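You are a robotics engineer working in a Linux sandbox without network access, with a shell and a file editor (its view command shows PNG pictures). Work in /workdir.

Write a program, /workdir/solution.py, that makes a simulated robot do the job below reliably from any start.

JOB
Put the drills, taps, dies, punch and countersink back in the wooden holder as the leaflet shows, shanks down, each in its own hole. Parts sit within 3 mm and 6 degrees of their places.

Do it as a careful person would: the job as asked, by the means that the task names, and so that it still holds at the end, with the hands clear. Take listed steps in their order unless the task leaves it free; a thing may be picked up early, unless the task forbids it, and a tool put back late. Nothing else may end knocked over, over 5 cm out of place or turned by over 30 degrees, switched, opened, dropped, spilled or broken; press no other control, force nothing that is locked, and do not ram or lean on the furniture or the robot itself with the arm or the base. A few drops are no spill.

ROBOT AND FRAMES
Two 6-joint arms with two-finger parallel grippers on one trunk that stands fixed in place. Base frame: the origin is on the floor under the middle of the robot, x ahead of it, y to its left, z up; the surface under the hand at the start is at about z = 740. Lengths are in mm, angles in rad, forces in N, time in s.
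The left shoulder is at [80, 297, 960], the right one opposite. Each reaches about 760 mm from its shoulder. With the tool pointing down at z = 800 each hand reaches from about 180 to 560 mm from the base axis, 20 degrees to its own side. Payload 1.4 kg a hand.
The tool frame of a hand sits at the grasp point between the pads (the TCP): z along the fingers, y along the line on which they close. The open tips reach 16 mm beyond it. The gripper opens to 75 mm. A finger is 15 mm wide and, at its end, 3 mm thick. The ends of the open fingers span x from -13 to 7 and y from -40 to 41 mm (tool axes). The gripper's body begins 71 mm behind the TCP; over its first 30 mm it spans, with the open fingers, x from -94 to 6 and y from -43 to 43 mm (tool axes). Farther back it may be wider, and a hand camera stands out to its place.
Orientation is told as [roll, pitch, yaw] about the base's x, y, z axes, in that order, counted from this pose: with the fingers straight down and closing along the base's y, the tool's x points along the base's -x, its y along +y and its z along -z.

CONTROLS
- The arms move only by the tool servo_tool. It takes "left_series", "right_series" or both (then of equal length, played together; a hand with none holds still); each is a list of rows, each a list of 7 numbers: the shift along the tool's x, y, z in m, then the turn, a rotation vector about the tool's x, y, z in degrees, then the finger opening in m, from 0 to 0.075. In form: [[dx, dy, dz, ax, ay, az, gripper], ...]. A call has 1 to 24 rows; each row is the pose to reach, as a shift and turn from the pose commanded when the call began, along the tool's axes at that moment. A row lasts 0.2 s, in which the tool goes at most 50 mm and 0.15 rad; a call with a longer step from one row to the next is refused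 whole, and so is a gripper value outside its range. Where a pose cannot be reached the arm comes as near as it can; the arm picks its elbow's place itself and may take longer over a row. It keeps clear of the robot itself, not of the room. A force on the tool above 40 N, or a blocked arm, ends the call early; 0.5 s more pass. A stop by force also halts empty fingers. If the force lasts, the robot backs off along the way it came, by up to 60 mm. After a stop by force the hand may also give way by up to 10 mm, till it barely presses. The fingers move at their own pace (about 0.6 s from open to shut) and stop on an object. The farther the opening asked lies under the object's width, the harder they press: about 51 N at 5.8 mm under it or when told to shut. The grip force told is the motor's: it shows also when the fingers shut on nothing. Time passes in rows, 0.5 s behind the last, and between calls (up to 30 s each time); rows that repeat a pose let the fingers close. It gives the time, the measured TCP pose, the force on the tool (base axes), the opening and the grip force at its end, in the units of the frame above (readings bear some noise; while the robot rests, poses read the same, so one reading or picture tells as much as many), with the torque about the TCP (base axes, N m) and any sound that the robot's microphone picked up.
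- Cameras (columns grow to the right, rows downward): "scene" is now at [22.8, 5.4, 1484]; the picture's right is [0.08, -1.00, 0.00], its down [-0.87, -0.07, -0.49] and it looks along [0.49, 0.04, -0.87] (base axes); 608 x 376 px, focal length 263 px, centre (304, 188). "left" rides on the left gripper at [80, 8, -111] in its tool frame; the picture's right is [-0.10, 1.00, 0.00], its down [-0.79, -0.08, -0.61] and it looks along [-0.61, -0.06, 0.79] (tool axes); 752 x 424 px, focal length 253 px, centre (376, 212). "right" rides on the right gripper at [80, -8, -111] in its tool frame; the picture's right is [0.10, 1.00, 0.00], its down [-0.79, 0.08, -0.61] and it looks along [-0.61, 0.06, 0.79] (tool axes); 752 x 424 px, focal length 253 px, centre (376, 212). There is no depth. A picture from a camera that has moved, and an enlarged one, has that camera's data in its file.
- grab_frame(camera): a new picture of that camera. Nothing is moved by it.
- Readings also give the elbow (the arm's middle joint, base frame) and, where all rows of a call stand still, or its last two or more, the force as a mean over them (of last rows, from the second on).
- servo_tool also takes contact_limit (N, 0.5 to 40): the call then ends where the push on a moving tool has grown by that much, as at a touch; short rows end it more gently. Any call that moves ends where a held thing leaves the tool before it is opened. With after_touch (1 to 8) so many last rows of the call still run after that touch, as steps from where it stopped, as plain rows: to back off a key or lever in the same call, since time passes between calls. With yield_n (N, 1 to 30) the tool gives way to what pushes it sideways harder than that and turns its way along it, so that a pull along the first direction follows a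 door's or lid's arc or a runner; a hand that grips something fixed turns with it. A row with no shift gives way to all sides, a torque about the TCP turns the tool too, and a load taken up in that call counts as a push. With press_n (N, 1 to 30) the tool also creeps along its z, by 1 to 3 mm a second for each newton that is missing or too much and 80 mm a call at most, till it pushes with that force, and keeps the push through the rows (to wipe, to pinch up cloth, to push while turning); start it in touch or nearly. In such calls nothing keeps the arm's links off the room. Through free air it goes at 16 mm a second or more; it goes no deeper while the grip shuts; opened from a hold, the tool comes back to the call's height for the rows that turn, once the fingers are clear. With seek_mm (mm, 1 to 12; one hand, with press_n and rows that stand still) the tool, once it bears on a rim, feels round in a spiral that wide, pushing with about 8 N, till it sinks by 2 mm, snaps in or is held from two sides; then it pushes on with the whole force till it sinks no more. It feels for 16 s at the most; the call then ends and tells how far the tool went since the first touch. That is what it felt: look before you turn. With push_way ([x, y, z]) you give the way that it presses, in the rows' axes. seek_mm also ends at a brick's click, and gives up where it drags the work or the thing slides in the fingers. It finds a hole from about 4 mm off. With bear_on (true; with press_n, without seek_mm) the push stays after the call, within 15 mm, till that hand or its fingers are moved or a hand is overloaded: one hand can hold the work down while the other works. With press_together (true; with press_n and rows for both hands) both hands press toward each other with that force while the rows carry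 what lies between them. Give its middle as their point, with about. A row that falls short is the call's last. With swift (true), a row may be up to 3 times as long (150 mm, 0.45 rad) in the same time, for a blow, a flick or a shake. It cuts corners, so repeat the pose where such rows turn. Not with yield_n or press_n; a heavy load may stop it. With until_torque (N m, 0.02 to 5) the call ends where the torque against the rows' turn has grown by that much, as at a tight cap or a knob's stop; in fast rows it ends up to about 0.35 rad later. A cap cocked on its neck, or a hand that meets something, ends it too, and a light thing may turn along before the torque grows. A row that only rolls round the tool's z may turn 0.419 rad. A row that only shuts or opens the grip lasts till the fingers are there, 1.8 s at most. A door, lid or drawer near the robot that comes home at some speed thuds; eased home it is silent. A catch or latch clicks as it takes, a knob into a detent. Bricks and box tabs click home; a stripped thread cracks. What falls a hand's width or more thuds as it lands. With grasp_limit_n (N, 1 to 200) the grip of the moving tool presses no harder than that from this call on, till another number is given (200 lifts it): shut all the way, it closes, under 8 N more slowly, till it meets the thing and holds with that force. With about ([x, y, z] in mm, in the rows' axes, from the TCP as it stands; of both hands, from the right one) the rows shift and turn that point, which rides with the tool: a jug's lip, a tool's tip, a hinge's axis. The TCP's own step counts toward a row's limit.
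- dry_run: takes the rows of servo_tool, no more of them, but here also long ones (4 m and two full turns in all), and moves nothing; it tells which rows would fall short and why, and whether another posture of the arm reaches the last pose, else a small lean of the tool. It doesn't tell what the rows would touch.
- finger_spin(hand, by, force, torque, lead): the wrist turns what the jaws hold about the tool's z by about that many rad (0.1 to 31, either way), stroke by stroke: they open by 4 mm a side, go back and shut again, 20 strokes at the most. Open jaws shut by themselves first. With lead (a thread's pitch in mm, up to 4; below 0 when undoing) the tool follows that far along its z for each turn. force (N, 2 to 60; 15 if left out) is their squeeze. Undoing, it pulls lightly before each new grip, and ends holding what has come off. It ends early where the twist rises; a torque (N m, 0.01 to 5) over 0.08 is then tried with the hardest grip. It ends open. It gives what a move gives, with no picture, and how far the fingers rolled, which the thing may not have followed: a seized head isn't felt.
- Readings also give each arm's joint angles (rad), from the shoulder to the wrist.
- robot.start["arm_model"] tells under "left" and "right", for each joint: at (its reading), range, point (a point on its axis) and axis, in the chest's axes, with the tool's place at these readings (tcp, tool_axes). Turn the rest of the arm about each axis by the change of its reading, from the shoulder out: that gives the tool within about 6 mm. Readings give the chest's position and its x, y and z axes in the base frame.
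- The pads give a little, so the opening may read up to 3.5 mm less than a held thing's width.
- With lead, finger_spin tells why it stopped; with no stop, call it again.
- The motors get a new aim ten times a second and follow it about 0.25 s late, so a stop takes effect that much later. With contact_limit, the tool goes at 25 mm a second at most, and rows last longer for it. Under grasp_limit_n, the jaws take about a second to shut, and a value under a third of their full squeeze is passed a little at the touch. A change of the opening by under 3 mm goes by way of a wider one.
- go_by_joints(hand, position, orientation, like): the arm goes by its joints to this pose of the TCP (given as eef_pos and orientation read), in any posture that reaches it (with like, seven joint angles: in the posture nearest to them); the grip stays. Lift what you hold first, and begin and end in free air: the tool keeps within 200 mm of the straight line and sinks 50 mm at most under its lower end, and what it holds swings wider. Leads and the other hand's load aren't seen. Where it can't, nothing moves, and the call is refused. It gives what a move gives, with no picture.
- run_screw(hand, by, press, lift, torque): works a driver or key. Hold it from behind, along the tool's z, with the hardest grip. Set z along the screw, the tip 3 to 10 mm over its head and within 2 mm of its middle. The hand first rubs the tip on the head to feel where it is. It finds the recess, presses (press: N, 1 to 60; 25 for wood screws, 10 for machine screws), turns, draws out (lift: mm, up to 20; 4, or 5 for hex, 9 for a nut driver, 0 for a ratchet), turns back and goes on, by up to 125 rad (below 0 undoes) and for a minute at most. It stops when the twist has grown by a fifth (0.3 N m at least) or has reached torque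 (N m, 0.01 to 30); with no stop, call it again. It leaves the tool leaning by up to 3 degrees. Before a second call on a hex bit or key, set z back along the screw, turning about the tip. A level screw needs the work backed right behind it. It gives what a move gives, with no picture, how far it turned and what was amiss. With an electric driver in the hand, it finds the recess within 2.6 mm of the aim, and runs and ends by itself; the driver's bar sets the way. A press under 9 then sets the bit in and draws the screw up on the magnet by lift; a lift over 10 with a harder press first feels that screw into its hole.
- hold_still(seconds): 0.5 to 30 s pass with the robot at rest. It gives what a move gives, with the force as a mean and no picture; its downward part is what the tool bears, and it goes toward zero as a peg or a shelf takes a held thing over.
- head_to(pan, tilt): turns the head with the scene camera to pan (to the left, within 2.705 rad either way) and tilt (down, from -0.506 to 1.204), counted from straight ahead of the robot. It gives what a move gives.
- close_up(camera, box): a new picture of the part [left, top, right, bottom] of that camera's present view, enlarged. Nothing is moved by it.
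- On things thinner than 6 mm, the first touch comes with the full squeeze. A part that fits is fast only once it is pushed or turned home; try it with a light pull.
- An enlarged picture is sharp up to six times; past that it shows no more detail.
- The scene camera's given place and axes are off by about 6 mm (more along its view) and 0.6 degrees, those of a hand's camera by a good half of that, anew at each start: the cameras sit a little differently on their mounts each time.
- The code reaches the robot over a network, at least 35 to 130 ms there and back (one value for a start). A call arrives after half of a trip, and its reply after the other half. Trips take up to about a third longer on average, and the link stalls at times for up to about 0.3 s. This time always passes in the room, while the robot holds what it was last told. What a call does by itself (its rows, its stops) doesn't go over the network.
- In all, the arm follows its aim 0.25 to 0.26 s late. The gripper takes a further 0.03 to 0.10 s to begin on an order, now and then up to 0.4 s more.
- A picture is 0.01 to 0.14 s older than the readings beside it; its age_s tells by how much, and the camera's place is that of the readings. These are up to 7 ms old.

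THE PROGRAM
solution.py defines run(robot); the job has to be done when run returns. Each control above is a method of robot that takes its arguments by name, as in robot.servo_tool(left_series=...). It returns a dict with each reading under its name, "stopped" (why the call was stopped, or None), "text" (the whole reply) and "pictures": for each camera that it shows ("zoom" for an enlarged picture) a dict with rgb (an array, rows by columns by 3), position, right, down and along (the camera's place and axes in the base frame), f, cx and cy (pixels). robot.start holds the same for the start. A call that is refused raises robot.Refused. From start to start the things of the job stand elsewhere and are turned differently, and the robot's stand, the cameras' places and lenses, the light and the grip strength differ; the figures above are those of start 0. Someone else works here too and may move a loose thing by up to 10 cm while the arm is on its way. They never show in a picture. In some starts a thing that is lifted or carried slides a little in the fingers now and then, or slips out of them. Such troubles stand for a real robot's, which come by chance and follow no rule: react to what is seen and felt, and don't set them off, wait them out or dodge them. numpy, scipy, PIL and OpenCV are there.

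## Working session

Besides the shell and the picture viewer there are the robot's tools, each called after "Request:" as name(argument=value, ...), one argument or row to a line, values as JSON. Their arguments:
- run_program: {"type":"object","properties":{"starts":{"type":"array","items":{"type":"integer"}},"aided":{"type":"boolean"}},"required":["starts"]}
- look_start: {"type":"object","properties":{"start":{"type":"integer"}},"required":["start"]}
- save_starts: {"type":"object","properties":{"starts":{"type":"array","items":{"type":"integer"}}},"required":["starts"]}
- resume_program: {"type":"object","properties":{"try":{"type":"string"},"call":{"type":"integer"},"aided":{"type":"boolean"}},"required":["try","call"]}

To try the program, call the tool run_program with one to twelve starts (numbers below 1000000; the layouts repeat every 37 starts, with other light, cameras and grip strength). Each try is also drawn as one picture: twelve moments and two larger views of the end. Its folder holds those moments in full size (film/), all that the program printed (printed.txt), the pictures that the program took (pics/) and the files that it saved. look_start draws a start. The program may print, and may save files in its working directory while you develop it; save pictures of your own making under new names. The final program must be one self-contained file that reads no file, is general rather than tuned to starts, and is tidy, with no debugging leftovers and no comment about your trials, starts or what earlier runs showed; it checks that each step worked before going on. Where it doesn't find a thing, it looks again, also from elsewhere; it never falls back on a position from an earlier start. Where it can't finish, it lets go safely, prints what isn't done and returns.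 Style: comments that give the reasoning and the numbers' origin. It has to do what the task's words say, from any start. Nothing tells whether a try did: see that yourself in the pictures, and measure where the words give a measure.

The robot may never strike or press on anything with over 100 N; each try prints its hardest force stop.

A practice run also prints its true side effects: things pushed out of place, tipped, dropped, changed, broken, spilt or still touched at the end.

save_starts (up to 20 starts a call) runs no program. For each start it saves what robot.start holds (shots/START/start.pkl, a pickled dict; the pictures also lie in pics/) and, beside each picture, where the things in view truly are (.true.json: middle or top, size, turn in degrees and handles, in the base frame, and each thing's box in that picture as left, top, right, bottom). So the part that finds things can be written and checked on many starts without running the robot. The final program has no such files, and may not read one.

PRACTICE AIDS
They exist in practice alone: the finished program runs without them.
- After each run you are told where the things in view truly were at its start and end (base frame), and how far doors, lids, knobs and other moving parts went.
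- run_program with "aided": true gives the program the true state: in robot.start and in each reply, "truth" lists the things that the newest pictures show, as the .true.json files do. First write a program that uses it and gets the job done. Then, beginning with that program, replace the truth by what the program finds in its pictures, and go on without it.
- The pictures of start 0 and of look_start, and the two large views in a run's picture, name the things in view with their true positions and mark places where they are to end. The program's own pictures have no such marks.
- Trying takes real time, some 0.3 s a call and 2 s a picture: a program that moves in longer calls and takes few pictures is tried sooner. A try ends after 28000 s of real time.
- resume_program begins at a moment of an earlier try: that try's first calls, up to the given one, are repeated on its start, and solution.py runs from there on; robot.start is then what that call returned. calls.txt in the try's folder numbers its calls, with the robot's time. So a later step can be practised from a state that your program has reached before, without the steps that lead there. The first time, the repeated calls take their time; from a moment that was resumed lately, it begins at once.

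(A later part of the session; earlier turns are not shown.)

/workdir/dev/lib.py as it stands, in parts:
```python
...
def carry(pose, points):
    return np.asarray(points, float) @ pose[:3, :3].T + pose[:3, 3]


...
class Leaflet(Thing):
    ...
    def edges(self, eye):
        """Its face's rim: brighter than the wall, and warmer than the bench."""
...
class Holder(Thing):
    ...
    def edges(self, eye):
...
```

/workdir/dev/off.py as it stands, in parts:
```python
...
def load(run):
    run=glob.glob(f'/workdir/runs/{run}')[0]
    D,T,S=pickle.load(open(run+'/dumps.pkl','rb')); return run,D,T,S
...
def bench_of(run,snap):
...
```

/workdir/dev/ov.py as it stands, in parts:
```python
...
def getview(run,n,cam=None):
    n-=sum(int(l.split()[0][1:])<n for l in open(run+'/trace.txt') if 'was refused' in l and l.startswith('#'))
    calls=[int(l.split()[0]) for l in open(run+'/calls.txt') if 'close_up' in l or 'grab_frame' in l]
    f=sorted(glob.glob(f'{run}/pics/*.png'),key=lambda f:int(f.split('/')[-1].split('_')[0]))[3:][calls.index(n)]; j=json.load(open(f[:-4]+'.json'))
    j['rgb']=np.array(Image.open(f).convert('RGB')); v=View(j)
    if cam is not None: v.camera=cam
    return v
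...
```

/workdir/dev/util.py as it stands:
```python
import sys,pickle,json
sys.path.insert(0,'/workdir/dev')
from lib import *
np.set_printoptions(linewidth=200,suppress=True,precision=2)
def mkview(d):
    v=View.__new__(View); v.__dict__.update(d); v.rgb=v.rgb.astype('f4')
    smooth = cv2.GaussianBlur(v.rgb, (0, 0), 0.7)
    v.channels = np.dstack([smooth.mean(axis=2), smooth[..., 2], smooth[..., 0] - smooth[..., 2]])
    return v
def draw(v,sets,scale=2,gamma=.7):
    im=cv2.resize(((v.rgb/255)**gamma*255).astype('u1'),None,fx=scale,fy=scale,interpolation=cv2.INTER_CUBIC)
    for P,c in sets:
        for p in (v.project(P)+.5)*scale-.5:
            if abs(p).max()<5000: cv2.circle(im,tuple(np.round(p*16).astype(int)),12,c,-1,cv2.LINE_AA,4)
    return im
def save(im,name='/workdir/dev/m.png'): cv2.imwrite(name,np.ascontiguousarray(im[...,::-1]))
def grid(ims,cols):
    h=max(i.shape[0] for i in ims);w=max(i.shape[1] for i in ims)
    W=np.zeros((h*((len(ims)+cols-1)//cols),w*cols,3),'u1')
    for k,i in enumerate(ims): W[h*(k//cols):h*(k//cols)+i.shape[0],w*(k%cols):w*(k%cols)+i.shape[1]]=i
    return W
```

View /workdir/dev/m.png

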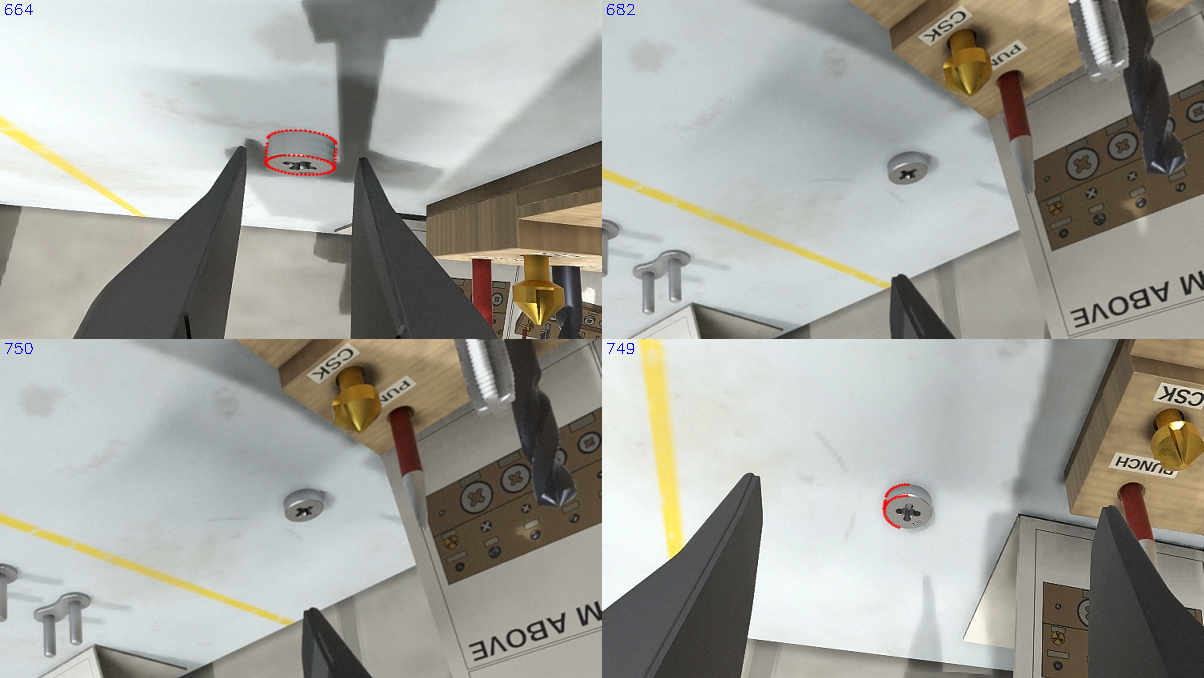

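```bash
cd /workdir/dev; cat src/30_things.py
```

```text
# ---------------------------------------------------------------------------------------
# The things of the job, measured in enlarged pictures. Heights count from the bench.
# ---------------------------------------------------------------------------------------

BENCH_Z = 740.0

# The holder's frame: origin under the M8 tap's hole, x toward the leaflet, y to the left.
COLUMNS = (0.0, -46.0, -98.0, -156.0, -210.0)
DRILL_ROW, TAP_ROW, DIE_ROW = 42.0, 0.0, -48.0
UPPER_TIER, LOWER_TIER = 31.0, 19.0
HOLDER_LEFT, HOLDER_RIGHT = 25.8, -233.9
HOLDER_FRONT, HOLDER_STEP, HOLDER_BACK = -86.0, -20.0, 61.7
BENCH_FRONT, BENCH_BACK, BENCH_LEFT = -233.0, 230.0, 270.0
BENCH_RIGHT = -485.0                        # beyond it lie the neighbour's things
CHAMFER = 1.1                               # at the mouth of every hole and pocket
BORE_PLAY, POCKET_PLAY = 0.72, 1.47         # on the diameter
BORE_FLOOR, POCKET_FLOOR = 8.0, 14.0
LABELS = (                                  # x, y, height, size along x, size along y
    *((25.3, y, UPPER_TIER, 9.3, 20.1) for y in COLUMNS[:4]),
    *((-78.2, y, LOWER_TIER, 12.2, 30.1) for y in COLUMNS[:4]),
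    (25.3, COLUMNS[4], UPPER_TIER, 9.3, 32.2), (-12.8, COLUMNS[4], UPPER_TIER, 9.3, 22.2))

# The wash rack's frame: origin under its middle, x along it. Each of its holes is bored for
# one shank, so a part's hole belongs to the rack's shape.
RACK_LENGTH, RACK_WIDTH = 216.0, 80.0
RACK_TOP, RACK_FLOOR, RACK_PLAY = 25.0, 5.0, 1.6

# The leaflet's frame: origin in the middle of its lower edge. It leans back by 15 degrees.
LEAFLET_WIDTH, LEAFLET_HEIGHT, LEAFLET_LEAN, LEAFLET_DEPTH = 420.0, 295.0, 79.0, 121.0

# A finger's sections in the tool's axes: z, how far it reaches toward -x, its thickness.
FINGER = ((16, -6, 3), (0, -23, 7), (-25, -49, 12), (-48, -80, 21), (-55, -98, 24), (-68, -98, 24))
FINGER_BACK = 6.5                           # the straight edge that faces the camera


def block(x, y, z):
    """The 2 x 2 x 2 corners of a box (or one layer of them)."""
    return np.array([[[(a, b, c) for b in y] for a in x] for c in z], float)


def gripper_blocks(gap):
    """The gripper as convex blocks: ten of the fingers, then the body, its two motors, the
    camera and its stalk."""
    blocks = [np.concatenate([block((reach, FINGER_BACK), (s * gap / 2, s * (gap / 2 + thick)), (z,))
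                              for z, reach, thick in FINGER[i:i + 2]])
              for i in range(len(FINGER) - 1) for s in (-1, 1)]
    camera = [[[(x, y, z) for y in (-24, 24)] for x, z in pair]
              for pair in (((86, -111), (100, -129)), ((69, -124), (82, -142)))]
    return blocks + [block((-100, 6), (-43, 43), (-62, -92)), block((-77, -17), (-30, 30), (-92, -200)),
                     block((-130, -77), (-30, 30), (-130, -190)), np.array(camera, float),
                     block((-17, 70), (-14, 14), (-118, -134))]


@lru_cache(maxsize=None)
def gripper_solids(gap):
    return [Solid(corners) for corners in gripper_blocks(gap)]


@lru_cache(maxsize=None)
def gripper_skin(gap):
    """Points on the gripper's surface, closest at the fingers' ends."""
    points = []
    for index, corners in enumerate(gripper_blocks(gap)):
        spacing = 5 if index < 4 else 12
        inner = True
        for axis in range(3):
            low, high = np.split(corners, 2, axis)
            count = 2 + int(np.linalg.norm(high - low, axis=-1).max() / spacing)
            share = np.linspace(0, 1, count).reshape([-1 if a == axis else 1 for a in range(4)])
            corners = low + share * (high - low)
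            inner = inner & (share > 0) & (share < 1)
        points.append(corners[~inner[..., 0]])
    return np.vstack(points)


def finger_edges(gap):
    """The ends of the open fingers as their own camera sees them, in the tool's frame."""
    rows = []
    for s in (-1, 1):
        inner, out, dark = s * (gap / 2 + 0.1), np.array([0, s, 0]), (LIGHT, -1)
        rows += [line_edge((6, inner, 16), (6, inner + 2.6 * s, 16), (0, 0, -1), dark, 0.4),
                 line_edge((6, inner + 2.7 * s, 16), (6, inner + 5.5 * s, 0), -out, dark, 1),
                 line_edge((6, inner, 16.4), (-4.5, inner, 16.4), out, dark, 1),
                 line_edge((-6.5, inner, 15), (-15.5, inner, 5), out, dark, 1)]
    return Edges(rows)


def top_rim(left, right, front, back, height, eye, against, sides="fblr", spacing=6.0):
    """The rim of a block's top. Where it hides the side under it, it stands against the
    background in the sense `against`; elsewhere the top is the brighter face."""
    rows = []
    for side, start, end, inward in (("f", (front, left), (front, right), (1, 0, 0)),
                                     ("b", (back, left), (back, right), (-1, 0, 0)),
                                     ("l", (front, left), (back, left), (0, -1, 0)),
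                                     ("r", (front, right), (back, right), (0, 1, 0))):
        if side in sides:
            hidden = (eye[:2] - start) @ inward[:2] > 0
            rows.append(line_edge((*start, height), (*end, height), inward,
                                  against if hidden else (LIGHT, 1), spacing))
    return rows


def doubt(level, height=0.01, tilt=1e-4, yaw=1e-4):
    """The covariance of a step for nudged(), from standard deviations in mm and rad."""
    return np.diag([level, level, height, tilt, tilt, yaw]) ** 2


class Thing:
    """Something with a pose (None while unknown), that pose's covariance, convex solids, and
    edges(eye), which gives what shows from an eye in its own frame."""
    pose = None
    spread = None
    solids = ()

    def marks(self, eye):
        """The edges by which scan() tells it from other things."""
        return self.edges(eye)


class Surroundings(Thing):
    """What lies round the holder, in its frame: the bench, the wall with the door's frame to the
    left, the wall behind, and on the right the neighbour's parts and leaflet."""
    solids = [Solid(block(*box)) for box in (
        ((-400, 400), (-900, 600), (-100, 0)), ((-700, 400), (330, 600), (0, 800)),
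        ((BENCH_BACK, 400), (-900, 600), (0, 800)), ((BENCH_FRONT, 400), (-900, BENCH_RIGHT), (0, 42)),
        ((70, 400), (-900, -500), (0, 300)))]

    def on_bench(self, points, margin):
        """Which points are over our part of the bench, by that margin."""
        x, y, _ = carry(inverse(self.pose), points).T
        return np.min([x - BENCH_FRONT, BENCH_BACK - x, y - BENCH_RIGHT, BENCH_LEFT - y], axis=0) > margin


class Leaflet(Thing):
    solids = [Solid([(x, y, z) for y in (-LEAFLET_WIDTH / 2, LEAFLET_WIDTH / 2)
                     for x, z in ((0, 0), (LEAFLET_LEAN, LEAFLET_HEIGHT), (LEAFLET_DEPTH, 0))])]
    votes = 0.0     # for each pose that it may have, summed over the pictures

    def edges(self, eye):
        """Its face's rim: brighter than the wall, and warmer than the bench."""
        top, half = np.array([LEAFLET_LEAN, 0, LEAFLET_HEIGHT]), np.array([0, LEAFLET_WIDTH / 2, 0])
        rows = [line_edge(-half, half, unit(top), (WARM, 1), 12),
                line_edge(top - half, top + half, -unit(top), (LIGHT, 1), 12)]
        rows += [line_edge(s * half + 0.2 * top, s * half + top, (0, -s, 0), (LIGHT, 1), 6) for s in (-1, 1)]
        return Edges(rows)


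class Holder(Thing):
    def __init__(self, parts):
        self.parts = parts
        width = (HOLDER_RIGHT, HOLDER_LEFT)
        self.solids = [Solid(block((HOLDER_STEP, HOLDER_BACK), width, (0, UPPER_TIER))),
                       Solid(block((HOLDER_FRONT, HOLDER_STEP), width, (0, LOWER_TIER)))]

    def edges(self, eye):
        rows = []
        for x, y, z, deep, wide in LABELS:
            for s in (-1, 1):
                rows += [line_edge((x + s * deep / 2, y - wide / 2, z), (x + s * deep / 2, y + wide / 2, z),
                                   (-s, 0, 0), (BLUE, 1)),
                         line_edge((x - deep / 2, y + s * wide / 2, z), (x + deep / 2, y + s * wide / 2, z),
                                   (0, -s, 0), (BLUE, 1))]
        for part in self.parts:
            if part.place != "seat":
                play, count = (POCKET_PLAY, 24) if part.kind == "die" else (BORE_PLAY, 16)
                rows.append(circle_edge(part.seat - CHAMFER * UP, part.shank + play / 2, (LIGHT, -1), count))
        sides = (HOLDER_LEFT, HOLDER_RIGHT)
        rows += top_rim(*sides, HOLDER_STEP, HOLDER_BACK, UPPER_TIER, eye, (WARM, 1))
        rows += top_rim(*sides, HOLDER_FRONT, HOLDER_STEP, LOWER_TIER, eye, (WARM, 1), "flr")
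        return Edges(rows)

    @staticmethod
    def outline():
        """For a first, coarse search: wood inside its rim and none outside, from any side."""
        above = np.array([-30.0, -100.0, 500.0])
        return Edges(top_rim(HOLDER_LEFT, HOLDER_RIGHT, HOLDER_FRONT, HOLDER_BACK, LOWER_TIER, above,
                             (WARM, 1), spacing=18))


class Rack(Thing):
    def __init__(self, parts):
        self.parts = [part for part in parts if part.slot is not None]
        self.solids = [Solid(block(np.array([-0.5, 0.5]) * RACK_LENGTH, np.array([-0.5, 0.5]) * RACK_WIDTH,
                                   (0, RACK_TOP)))]

    def put(self, pose):
        """Note its pose, and with it that of the parts in it."""
        self.pose = pose
        for part in self.parts:
            if part.place == "rack":
                part.pose = None if pose is None else pose @ frame(None, part.slot)

    def edges(self, eye):
        rows = top_rim(RACK_WIDTH / 2, -RACK_WIDTH / 2, -RACK_LENGTH / 2, RACK_LENGTH / 2, RACK_TOP,
                       eye, ANY, spacing=4.0)
        for part in self.parts:
            mouth = part.slot + (RACK_TOP - RACK_FLOOR) * UP
            rim = circle_edge(mouth, part.shank + RACK_PLAY / 2, (LIGHT, -1), 12)
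            rows.append(rim[(rim[:, :3] - mouth) @ (eye - mouth) > 0] if part.place == "rack" else rim)
        return Edges(rows)

    def marks(self, eye):
        """Its top is warmer in colour than the bench, and its holes are dark."""
        above = np.array([0.0, 0.0, 500.0])
        rows = top_rim(RACK_WIDTH / 2, -RACK_WIDTH / 2, -RACK_LENGTH / 2, RACK_LENGTH / 2, RACK_TOP,
                       above, (WARM, 1), spacing=16)
        rows += [circle_edge(part.slot + (RACK_TOP - RACK_FLOOR) * UP, 5.0, (LIGHT, -1), 4)
                 for part in self.parts]
        return Edges(rows)


class Part(Thing):
    """A round part, in a frame with the origin in the middle of its foot and z along it.
    outline lists (height, radius); up to the height `plain` it is a smooth cylinder. seat is
    the mouth of its hole in the holder's frame, slot its foot's place in the rack's."""

    def __init__(self, name, kind, outline, plain, row, column, slot=None):
        self.name, self.kind, self.plain = name, kind, plain
        self.outline = np.array(outline, float)
        self.length, self.radius = self.outline[-1, 0], self.outline[:, 1].max()
        self.shank = self.outline[0, 1]
        self.seat = np.array([row, COLUMNS[column], LOWER_TIER if kind == "die" else UPPER_TIER])
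        self.depth = self.seat[2] - (POCKET_FLOOR if kind == "die" else BORE_FLOOR)
        self.slot = None if slot is None else np.array([*slot, RACK_FLOOR])
        self.racked = kind not in ("die", "countersink")      # where it is at first
        self.place = None       # "rack", "loose", "hand", "seat", or None while it is missing
        self.last = None        # where its middle was when it went missing
        self.solids = [Solid(self.rings(self.outline[i:i + 2, 0])) for i in range(len(outline) - 1)
                       if self.outline[i + 1, 0] - self.outline[i, 0] > 1]
        self.skin = self.rings(np.unique(np.r_[self.outline[:, 0], np.arange(0, self.length, 6)]))

    def middle(self, pose):
        return carry(pose, self.length / 2 * UP)

    def forget(self):
        """It is not where it was thought to be."""
        self.last, self.place, self.pose = self.middle(self.pose), None, None

    def radius_at(self, height):
        return np.interp(height, *self.outline.T)

    def rings(self, heights):
        angles = np.arange(12) * np.pi / 6
        return np.array([(self.radius_at(h) * np.cos(a), self.radius_at(h) * np.sin(a), h)
                         for h in heights for a in angles])

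    def edges(self, eye):
        """Its outline as seen from the eye, and the whole rim of a die's face."""
        side = np.cross(UP, unit(eye * [1, 1, 0]))
        sense = (LIGHT, -1) if self.kind == "drill" else ANY    # drills are nearly black
        heights = np.unique(np.r_[self.outline[:, 0], self.plain])
        rows = [line_edge(*(h * UP + s * self.radius_at(h) * side for h in (low, high)), -s * side, sense, 1.5)
                for low, high in zip(heights, heights[1:]) if high - low > 3 for s in (-1, 1)]
        faces = np.diff(np.vstack([(0, 0), self.outline, (self.length, 0)]), axis=0)
        for (height, radius), *pair in zip(self.outline, faces, faces[1:]):
            if height and self.kind == "die":
                rows.append(circle_edge((height - 0.3) * UP, radius - 0.25, sense, 48))     # chamfered
            elif not height or radius == self.radius:
                # A rim stands against the background where just one of its two faces shows.
                rim = circle_edge(height * UP, radius, sense, 48 if radius > 8 else 24)
                sight = eye - rim[:, :3]
                lower, upper = (rise * np.sum(sight * rim[:, 6:9], 1) + flare * sight[:, 2] < 0 for rise, flare in pair)
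                rim[:, 8] = np.sign(pair[0][0] - pair[1][0]) * -1
                rows.append(rim[lower != upper])
        rows = np.vstack(rows)
        rows = rows[~np.any([solid.hides(eye, rows[:, :3], -0.5) for solid in self.solids], axis=0)]
        across = unit(np.cross(rows[:, :3] - eye, rows[:, 3:6]))
        rows[:, 6:9] = across * np.sign(np.sum(across * rows[:, 6:9], 1))[:, None]
        if self.kind in ("drill", "tap"):
            rows[rows[:, 2] > self.plain, 11] = 0.15    # flutes and threads make a ragged edge
        return Edges([rows])

    def profile(self, eye):
        """Its edges, and for a tap, whose bright shank mirrors the background and so hardly shows,
        also lines along the shank on which no thread must be found."""
        rows = [self.edges(eye).rows]
        if self.kind == "tap":
            for swing in (-0.6, 0, 0.6):
                face = self.shank * turn(swing * UP) @ unit(eye * [1, 1, 0])
                rows.append(line_edge(face + (self.plain - 18) * UP, face + (self.plain - 1) * UP, 0.8 * UP, ANY, 1.2, -1))
        return Edges(rows)

    def marks(self, eye):
        """A die may be darker or brighter than the bench, but its cut-out is dark. The
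        countersink is gold."""
        rows = self.edges(eye).thinned(36).rows
        if self.kind == "die":
            return Edges([rows, circle_edge(self.length * UP, 0.55 * self.radius, (LIGHT, -1), 12)])
        if self.kind == "countersink":
            rows[:, 9:11] = WARM, 1
        return Edges([rows])

    def warmth(self, view, poses):
        """How much redder than blue its middle half looks at each pose, for its brightness."""
        heights = np.array([[0.25], [0.5], [0.7]]) * self.length
        pixels = view.project(poses[:, None, :3, 3] + heights * poses[:, None, :3, 2])
        across, down = np.clip(pixels + 0.5, 0, view.size - 1).astype(int).T
        colours = view.channels[down, across].mean(axis=0)
        return colours[:, WARM] / (colours[:, LIGHT] + 20)

    def flanks(self, sunk):
        """Its sides and ends from its -x side and somewhat above, with its foot `sunk` in a hole."""
        sense = (LIGHT, -1) if self.kind == "drill" else ANY
        heights = np.linspace(sunk + 4, self.length - 4, 9)
        rows = [edge_rows(np.c_[0 * heights, s * self.radius_at(heights), heights], UP, (0, -s, 0), sense, 1)
                for s in (-1, 1)]
        for height, s in ((self.length - 1, -1), (0, 1))[:1 if sunk else 2]:
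            end = (-0.5 * s * self.radius_at(height), 0, height)
            rows.append(edge_rows(np.array([end] * 3), (0, 1, 0), (s, 0, 1.4 * s), sense, 1))
        return Edges(rows)

    def roughness(self, view, pose, shows):
        """How much more the brightness changes along its flutes or thread than along the same
        stretch from its other end, as a logarithm. shows(points) tells which can be seen."""
        pose = facing(pose[None, :3, 3], pose[:3, 2], view.eye)[0]
        lag = 0.7 if self.kind == "tap" else 0.6 * self.radius     # half a thread's or a flute's width
        heights, swings = lattice(np.arange(max(self.plain, self.length / 2) + 2, self.length - 5, 0.3), steps(0.6, 0.3)).T
        changes = []
        for stretch in (heights, self.length - lag - heights):
            points = carry(pose, np.c_[-self.shank * np.cos(swings), self.shank * np.sin(swings), stretch])
            points = points[shows(points)]
            if len(points) < 0.3 * len(heights):
                return 0.0
            lower, upper = (view.sample(view.project(points + s * lag * pose[:3, 2])[None])[0, :, LIGHT] for s in (0, 1))
            changes.append(np.median(np.abs(upper - lower) / (upper + lower + 40)) + 0.004)
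        return np.log(changes[0] / changes[1])

    def off_colour(self, view, poses):
        """Which of the poses do not have its colour: red or gold, else that of steel."""
        if self.kind == "die":
            return 0.0
        warmth = self.warmth(view, poses)
        return warmth < 0.45 if self.kind in ("punch", "countersink") else warmth > 0.38

    def looks_right(self, view, pose):
        """Whether what has this part's outline at pose also has its cut-out, or its colour."""
        def colours(height, radii):
            points = np.vstack([circle_edge(height * UP, r * self.radius, ANY, 24)[:, :3] for r in radii])
            return view.sample(view.project(carry(pose, points))[None])[0]

        if self.kind == "die":
            if unit(view.eye - carry(pose, self.length * UP)) @ pose[:3, 2] < 0.12:
                return True     # its face is seen edge on
            face, middle = colours(self.length, (0.75, 0.85)), colours(self.length, (0.25, 0.35, 0.45, 0.55))
            trace("die", np.percentile(middle[:, LIGHT], 15) / np.median(face[:, LIGHT]))
            return np.percentile(middle[:, LIGHT], 15) < 0.75 * np.median(face[:, LIGHT])
        head = np.median(colours(self.plain + 6, (0.3, 0.6)), axis=0)
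        trace("gold", head[WARM] / head[LIGHT])
        return self.kind != "countersink" or head[WARM] > 0.6 * head[LIGHT]


def make_parts():
    """The parts in the order of the leaflet's steps."""
    def drill(column, width, length, slot):
        outline = [(0, width / 2), (length - 0.3 * width, width / 2), (length, 0.5)]
        return Part(f"{width} mm drill", "drill", outline, 0.4 * length, DRILL_ROW, column, slot)

    def tap(column, width, shank, neck, length, slot):
        outline = [(0, shank / 2), (neck, shank / 2), (neck + 0.1, width / 2), (length, width / 2)]
        return Part(f"M{width} tap", "tap", outline, neck, TAP_ROW, column, slot)

    def die(column, thread, width, height):
        outline = [(0, width / 2), (height, width / 2)]
        return Part(f"M{thread} die", "die", outline, height, DIE_ROW, column)

    return [drill(3, 14, 107, (-88, 21)), drill(2, 10.2, 89, (88, 21)),
            drill(1, 8.5, 79, (-44, -21)), drill(0, 6.8, 74, (44, -21)),
            Part("punch", "punch", [(0, 5), (63, 5), (89, 1)], 63, DRILL_ROW, 4, (0, 21)),
            tap(3, 16, 12, 41, 80, (0, -21)), tap(2, 12, 9, 45, 75, (88, -21)),
            tap(1, 10, 7, 45, 70, (44, 21)), tap(0, 8, 6, 34, 56, (-44, 21)),
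            Part("countersink", "countersink", [(0, 5), (35.5, 5), (38, 10), (44, 10), (54, 1)],
                 35.5, TAP_ROW, 4, (-88, -21)),
            die(3, 16, 45, 18), die(2, 12, 38, 14), die(1, 10, 30, 11), die(0, 8, 25, 9)]
```

```bash
cd /workdir/dev; cat src/50_bench.py
```

```text
# ---------------------------------------------------------------------------------------
# The bench: where everything is, kept up to date from pictures
# ---------------------------------------------------------------------------------------

def peaks(poses, scores, count, apart):
    """The best poses, at least `apart` mm from each other, with their scores."""
    scores, found = scores.copy(), []
    for _ in range(count):
        best = np.argmax(scores)
        found.append((scores[best], poses[best]))
        scores[np.linalg.norm(poses[:, :2, 3] - poses[best, :2, 3], axis=1) < apart] = -np.inf
    return found


def poses_round(pose, half, step, yaws=(0.0,), pivot=(0, 0, 0)):
    """Poses shifted on the level by up to `half` and turned by `yaws` (degrees) about pivot."""
    grid = lattice(steps(half, step), steps(half, step), [0], np.radians(yaws))
    return pose @ flat_frames(grid[:, :3] + pivot, grid[:, 3]) @ frame(None, -np.asarray(pivot))


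def aim_camera(view, edges, width, turns, rolls=(0.0,), advances=(0.0,)):
    """Turn the view's camera, and shift it toward the edges (base frame), to where they suit."""
    toward = unit(edges.points.mean(axis=0) - view.eye)
    side = unit(np.cross(toward, view.camera[:3, 1]))
    grid = lattice(turns, turns, rolls, advances)
    moves = np.tile(np.eye(4), (len(grid), 1, 1))
    moves[:, :3, :3] = Rotation.from_rotvec(grid[:, :3] @ [side, np.cross(toward, side), toward]).as_matrix()
    moves[:, :3, 3] = view.eye - moves[:, :3, :3] @ view.eye + grid[:, 3:] * toward
    view.camera = inverse(moves[np.argmax(scan(view, edges, moves, width))]) @ view.camera


def fit_arm(arm, view, models, poses, spread, first, guess):
    """fit_edges() for an arm's error and a step of the last of the things at these poses."""
    def place(values):
        camera = arm.camera(values[:9])
        return [inverse(pose) @ camera for pose in (*poses[:-1], nudged(poses[-1], values[9:]))]

    return fit_edges([(view, edges) for edges in models], place, np.r_[arm.error, np.zeros(6)],
                     np.linalg.inv(spread), first, guess)


class Bench:
    """The base frame is pinned to the holder, which is screwed down: once it is found, each
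    picture of it corrects an arm, and the other things are placed from there."""

    def __init__(self, robot):
        self.robot = robot
        self.arms = [Arm(robot, "left"), Arm(robot, "right")]
        self.parts = make_parts()
        self.holder, self.rack = Holder(self.parts), Rack(self.parts)
        self.leaflet, self.surroundings = Leaflet(), Surroundings()

    def things(self):
        """All whose pose is known."""
        self.surroundings.pose = self.holder.pose
        for arm in self.arms:
            if arm.load:
                arm.load.pose = arm.pose() @ arm.hold
        everything = (self.surroundings, self.leaflet, self.holder, self.rack, *self.parts)
        return [thing for thing in everything if thing.pose is not None]

    def seat_of(self, part):
        """The mouth of the part's hole."""
        return carry(self.holder.pose, part.seat)

    def home_of(self, part):
        """Where the part's foot belongs."""
        return self.seat_of(part) - part.depth * UP

    def surface(self, points):
        """The height of what is under the points: the bench, the holder, the rack or a die."""
        heights = np.zeros(points.shape[:-1])
        for thing in (self.holder, self.rack)[:1 if self.rack.pose is None else 2]:
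            x, y, _ = np.moveaxis(carry(inverse(thing.pose), points), -1, 0)
            for solid in thing.solids:
                (back, right, _), (ahead, left, top) = solid.low, solid.high
                heights[(x > back) & (x < ahead) & (y > right) & (y < left)] = top
        for die in (part for part in self.parts if part.kind == "die"):
            discs = [self.home_of(die)] + ([] if die.pose is None else [carry(die.pose, die.length * UP)])
            for x, y, z in discs:
                heights[np.hypot(points[..., 0] - x, points[..., 1] - y) < die.radius] = z - BENCH_Z
        return BENCH_Z + heights

    # --- what stands in the way ---

    def in_sight(self, eye, points, but=()):
        """Which points are hidden from the eye by no thing or gripper but those named, nor by
        the trunk."""
        bodies = [(thing.pose, thing.solids, 0.5) for thing in self.things()[1:] if thing not in but]
        bodies.append((np.eye(4), self.arms[0].trunk, 0.0))
        for arm in self.arms:
            if arm not in but:
                own = norm(arm.camera()[:3, 3] - eye) < 30      # a camera's housing is behind it
                bodies.append((arm.pose(), gripper_solids(round(arm.gap))[:11 if own else None], 1.5))
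        free = np.ones(len(points), bool)
        for pose, solids, margin in bodies:
            back = inverse(pose)
            for solid in solids:
                free &= ~solid.hides(carry(back, eye), carry(back, points), margin)
        return free

    def visible(self, view, thing, pose=None, marks=False):
        """The thing's edges that the view should show, in the thing's frame."""
        pose = thing.pose if pose is None else pose
        edges = (thing.marks if marks else thing.edges)(carry(inverse(pose), view.eye))
        edges = edges.only(view.shows(view.project(carry(pose, edges.points))))
        return edges.only(self.in_sight(view.eye, carry(pose, edges.points), [thing]))

    def shown(self, view, thing, pose):
        """The share of the thing's edges that the view should show."""
        whole = thing.edges(carry(inverse(pose), view.eye))
        return self.visible(view, thing, pose).weight.sum() / whole.weight.sum()

    # --- looking ---

    def look(self, arm, at=None, zoom=1):
        """Take a picture with the arm's camera and correct the arm by what it shows."""
        view = arm.picture(at, zoom)
        view.anchors = self.orient(arm, view) or self.orient(arm, view, lost=True)
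        return view

    def orient(self, arm, view, lost=False):
        """Fit the arm's error to the holder and the rack; gives those that were recognised.
        If the arm is lost, the search is wide and goes by the holder alone."""
        view.camera, spread = arm.camera(), arm.spread
        rim = self.holder.outline().placed(self.holder.pose)
        whole = view.shows(view.project(rim.points)).mean() > 0.4
        if lost:
            self.cover_grippers(view)
            spread = spread + FIRST_SPREAD
        if lost and whole:
            aim_camera(view, rim, 9, steps(0.16, 0.02), steps(0.09, 0.03))
        known = [self.holder] if lost or self.rack.pose is None else [self.holder, self.rack]
        seen = [(thing, self.visible(view, thing)) for thing in known]
        seen = [(thing, edges) for thing, edges in seen if len(edges) >= 30]
        if not seen:
            view.camera = arm.camera()
            return []
        anchors, models = zip(*seen)
        both = Edges([edges.placed(thing.pose).rows for thing, edges in seen]).thinned(160)
        if lost:
            # From near by, the search stays under half of the way from one column to the next.
            turns = steps(0.03, 0.01) if whole else steps(20, 2) / norm(both.points.mean(axis=0) - view.eye)
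            aim_camera(view, both, 3.5, turns, steps(0.03, 0.015), steps(30, 10))
        else:
            aim_camera(view, both, 2.5, steps(0.036, 0.006))
        values, spread, shares = fit_arm(
            arm, view, models, [thing.pose for thing in anchors],
            block_diag(spread, self.rack.spread if self.rack in anchors else doubt(0.01)), 6 if lost else 4,
            [inverse(thing.pose) @ view.camera for thing in anchors])
        trace("orient", arm.side, lost, [len(m) for m in models], shares, offset(arm.pose(), arm.pose(values[:9])), values[9:11])
        anchors = [thing for thing, share in zip(anchors, shares) if share > 0.45]
        if anchors:
            arm.error, arm.spread = values[:9], spread[:9, :9]
        if self.rack in anchors:
            self.rack.put(nudged(self.rack.pose, values[9:]))
            self.rack.spread = spread[9:, 9:] + doubt(0.3, yaw=0.002)
        view.camera = arm.camera()
        return anchors

    def cover_grippers(self, view):
        for arm in self.arms:
            own = norm(arm.camera()[:3, 3] - view.eye) < 30
            for corners in gripper_blocks(arm.gap)[:11 if own else None]:
                view.cover(carry(arm.pose(), corners.reshape(-1, 3)))

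    def measure(self, views, thing, pose, spread, first=4, above=-1.0, slack=0.0):
        """Fit a thing, thought to be at pose, to views whose cameras are known (to `slack` mm),
        leaving out what is lower on it than `above`. Gives its new pose and covariance, the share of
        its visible edges that were met in each view of it, and the share that is visible at best."""
        sightings = [(view, self.visible(view, thing, pose)) for view in views]
        sightings = [(view, edges.only(edges.points[:, 2] > above)) for view, edges in sightings]
        sightings = [(view, edges) for view, edges in sightings if len(edges) >= 8]
        if not sightings:
            return pose, spread, [0.0], 0.0
        spread = block_diag(spread, *[np.eye(3) * slack ** 2] * (len(sightings) if slack else 0))

        def place(values):
            shifts = values[6:].reshape(-1, 3) if slack else np.zeros((len(sightings), 3))
            return [inverse(nudged(pose, values[:6])) @ shifted(view.camera, shift)
                    for (view, _), shift in zip(sightings, shifts)]

        step, spread, shares = fit_edges(sightings, place, np.zeros(len(spread)), np.linalg.inv(spread), first)
        shown = max(self.shown(view, thing, pose) for view, _ in sightings)
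        return nudged(pose, step[:6]), spread[:6, :6], shares, shown

    # --- finding ---

    def holder_candidates(self, view):
        """Likely poses of the holder with their scores: within the arms' reach, its front
        toward the robot."""
        grid = lattice(np.arange(250, 751, 8), np.arange(-150, 501, 8), [BENCH_Z], np.radians(steps(72, 4)))
        poses = flat_frames(grid[:, :3], grid[:, 3])
        middle = ((HOLDER_FRONT + HOLDER_BACK) / 2, (HOLDER_LEFT + HOLDER_RIGHT) / 2, 0)
        found = []
        for _, pose in peaks(poses, scan(view, self.holder.outline(), poses, 9), 5, 25):
            near = poses_round(pose, 24, 3, steps(8, 1), middle)
            edges = self.holder.edges(carry(inverse(pose), view.eye)).thinned(200)
            found += peaks(near, scan(view, edges, near, 3.5), 1, 0)
        return found

    def find_leaflet(self, view):
        """It stands behind the holder, about square to it. All views so far count; until they
        show it, it is taken to stand as near as it can."""
        grid = lattice(np.arange(55, 160, 4), np.arange(-220, 20, 4), [0], np.radians(steps(10, 1)))
        poses = self.holder.pose @ flat_frames(grid[:, :3], grid[:, 3])
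        self.leaflet.votes = self.leaflet.votes + scan(view, self.leaflet.edges(None), poses, 5)
        score, pose = peaks(poses, self.leaflet.votes, 1, 0)[0]
        trace("leaflet", score, carry(inverse(self.holder.pose), pose[:3, 3]))
        self.leaflet.pose = pose if score > 0.4 else self.holder.pose @ frame(None, (HOLDER_BACK, -100, 0))

    def find_rack(self, view):
        """Search the bench to the left of the holder, or round the rack's last place."""
        rack, last = self.rack, self.rack.pose
        if last is None:
            poses = poses_round(self.holder.pose @ frame(None, (-50, 190, 0)), 170, 5, steps(90, 3))
        else:
            poses = poses_round(last, 130, 5, steps(45, 3))
        found = []
        for _, rough in peaks(poses, scan(view, rack.marks(None), poses, 4), 4, 12):
            near = poses_round(rough, 6, 1.5, steps(3, 1))
            rough = near[np.argmax(scan(view, rack.marks(None), near, 2))]
            # Its outline looks alike from both ends; the parts in it tell them apart.
            for flip in (0, np.pi)[:2 if last is None else 1]:
                rack.put(rough @ flat_frame(0, 0, 0, flip))
                pose, spread, (share,), shown = self.measure([view], rack, rack.pose, doubt(4, yaw=0.03))
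                rack.put(pose)
                standing = [self.measure([view], part, part.pose, doubt(0.7), first=2)[2:]
                            for part in rack.parts if part.place == "rack"]
                found.append((share + sum(met[0] * seen for met, seen in standing) / 9, share, shown, pose, spread))
        trace("rack", *[np.array(f[:3]) for f in found])
        _, share, shown, pose, spread = max(found, key=lambda entry: entry[0] * min(entry[2], 0.4))
        good = share > 0.55 and shown > 0.3
        rack.put(pose if good else last)
        if good:
            rack.spread = spread + doubt(1, yaw=0.005)
        return good

    def free_spots(self, step, margin, but=None):
        """A grid over our part of the bench, without what lies within `margin` of a thing."""
        spots = lattice(np.arange(BENCH_FRONT + 5, BENCH_BACK, step), np.arange(BENCH_RIGHT, BENCH_LEFT, step), [0])
        spots = carry(self.holder.pose, spots)
        for thing in self.things()[1:]:
            if thing is not but and getattr(thing, "place", "loose") == "loose":
                local = carry(inverse(thing.pose), spots + 2 * UP)
                for solid in thing.solids:
                    free = (local @ solid.normals.T + solid.levels).max(axis=1) > margin
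                    local, spots = local[free], spots[free]
        return spots

    def examine(self, arm, view, part, rough, level):
        """Fit a part, which is off from its rough pose by some `level` mm, to a view.
        Gives the share of its edges that were met (zero if it is not this part), its pose, and
        the arm's error and covariance that go with that."""
        sight = unit(rough[:3, 3] - view.eye)
        side = unit(np.cross(sight, view.camera[:3, 1]))
        shifts = lattice(steps(20, 1), steps(20, 1), steps(20, 4)) @ [side, np.cross(sight, side), sight]
        spread = doubt(level, 1)[:3, :3] + arm.doubt_at(rough[:3, 3])
        costs = np.sum(shifts @ np.linalg.inv(spread) * shifts, axis=1)
        poses, costs = flat_frames(shifts[costs < 12], 0) @ rough, costs[costs < 12]
        marks = self.visible(view, part, rough, marks=True)
        guess = poses[np.argmax(scan(view, marks, poses, 1.5) - 0.012 * costs)]
        shifts = lattice(steps(1.5, 0.5), steps(1.5, 0.5)) @ [side, np.cross(sight, side)]
        poses = flat_frames(shifts, 0) @ guess
        guess = poses[np.argmax(scan(view, marks, poses, 0.6) - 0.02 * np.linalg.norm(shifts, axis=1))]
        edges = self.visible(view, part, guess)
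        shown = self.shown(view, part, guess)
        if shown < 0.3:
            return 0.0, rough, arm.error, arm.spread
        freedom = doubt(level, 1, 0.02, 0.04) if tilt(rough) > 0.5 else doubt(level)
        values, spread, shares = fit_arm(arm, view, [edges], [rough], block_diag(arm.spread, freedom), 2,
                                         [inverse(guess) @ view.camera])
        pose = nudged(rough, values[9:])
        seeming = view.camera @ inverse(arm.camera(values[:9])) @ pose
        trace("examine", part.name, carry(inverse(self.holder.pose), pose[:3, 3]), seeming[:3, 3] - pose[:3, 3], np.array([shares[0], shown]))
        self.seen = seeming  # trace
        return shares[0] * min(1, 2 * shown) * part.looks_right(view, seeming), pose, values[:9], spread[:9, :9]

    def find_standing(self, arm, view):
        """Look for missing dies and the countersink, and check each likely spot enlarged."""
        spots = self.free_spots(3, 4)
        spots = spots[view.shows(view.project(spots)) & (np.linalg.norm(spots - view.eye, axis=1) < 600)]
        poses = flat_frames(spots, bearing(spots - view.eye))       # the eye lies toward their -x
        missing = [part for part in self.parts if not part.racked and part.place is None and len(spots)]
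        likely = []
        for part in missing:
            likely += peaks(poses, scan(view, part.marks(np.array([-600.0, 0, 1000])), poses, 2.5), 5, 15)
        checked = []
        for score, rough in sorted(likely, key=lambda entry: -entry[0]):
            if missing and score > 0.3 and all(norm(rough[:3, 3] - spot) > 14 for spot in checked):
                trace("likely", score, carry(inverse(self.holder.pose), rough[:3, 3]))
                close = arm.picture(rough[:3, 3] + 15 * UP, 6)
                rough = frame(None, rough[:3, 3])
                share, pose, part = max(((*self.examine(arm, close, part, rough, 5)[:2], part) for part in missing),
                                        key=lambda entry: entry[0])
                checked.append((pose if share > 0.6 else rough)[:3, 3])
                if share > 0.6:
                    part.place, part.pose = "loose", pose
                    missing.remove(part)

    def take_stock(self, arm, view):
        """Look in a plain view for all that is missing."""
        self.cover_grippers(view)
        self.find_leaflet(view)
        if self.rack.pose is None:
            pegs = [part for part in self.parts if part.racked and part.place is None]
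            for part in pegs:
                part.place = "rack"
            if not self.find_rack(view):
                for part in pegs:
                    part.place = None
        self.find_standing(arm, view)
```

```bash
cd /workdir/runs; for r in 02[5-7]_start*; do echo $r $(grep -h " leaflet " $r/trace.txt | cut -d' ' -f3- | tail -2| tr '\n' ';'); done; cd ../dev; cat > t38.py <<'E'
from off import *
run,D,T,S=load(sys.argv[1]+'*')
ims=[]
for n in map(int,sys.argv[2:]):
    d=next(d for d in D if any(v[0]==n for v in d[2]))
    B,J=bench_of(run,d[3]); cam=next(v[1] for v in d[2] if v[0]==n)
    v=getview(run,n,cam)
    e=B.leaflet.edges(None)
    c=B.leaflet.solids[0].corners
    pts=np.vstack([np.linspace(a,b,40) for a in c for b in c if np.sum(np.abs(a-b)>1)<=2 and (a[1]==b[1] or np.allclose(a[[0,2]],b[[0,2]]))])
    ims.append(draw(v,[(carry(B.leaflet.pose,pts),(255,0,0))],0.8,.8))
print([t for t in T[n] if 'leaf' in t['name'] or 'card' in t['name']])
print([t['name'] for t in T[n]])
save(grid(ims,2))
E
python3 t38.py 027_start58 673 674 749 750
```

```text
025_start10 0.22 [83 -84 0];0.57 [123 -76 0];
025_start9 0.3 [115 -176 0];0.64 [111 -172 0];
026_start39 1.23 [111 -144 0];1.32 [111 -144 0];
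026_start49 0.59 [87 -20 0];0.84 [83 -24 0];
026_start52 0.51 [123 -112 0];0.85 [123 -112 0];
026_start64 0.58 [123 -176 0];0.9 [123 -180 0];
027_start53 0.34 [115 -140 0];0.67 [111 -136 0];
027_start58 0.18 [75 -212 0];0.38 [71 -48 0];
027_start62 0.89 [111 -32 0];1.26 [111 -32 0];
027_start69 0.77 [99 -48 0];0.99 [99 -52 0];
027_start72 1.03 [123 -128 0];1.09 [123 -128 0];
027_start76 1.19 [111 -144 0];1.3 [111 -144 0];
[]
['smallest twist drill', 'smallest thread tap', 'small twist drill', 'small thread tap', 'large twist drill', 'large thread tap', 'largest twist drill', 'largest thread tap', 'red dot punch', 'gold countersink', 'smallest thread die', 'small thread die', 'large thread die', 'largest thread die', 'pin link', 'pin link']
```

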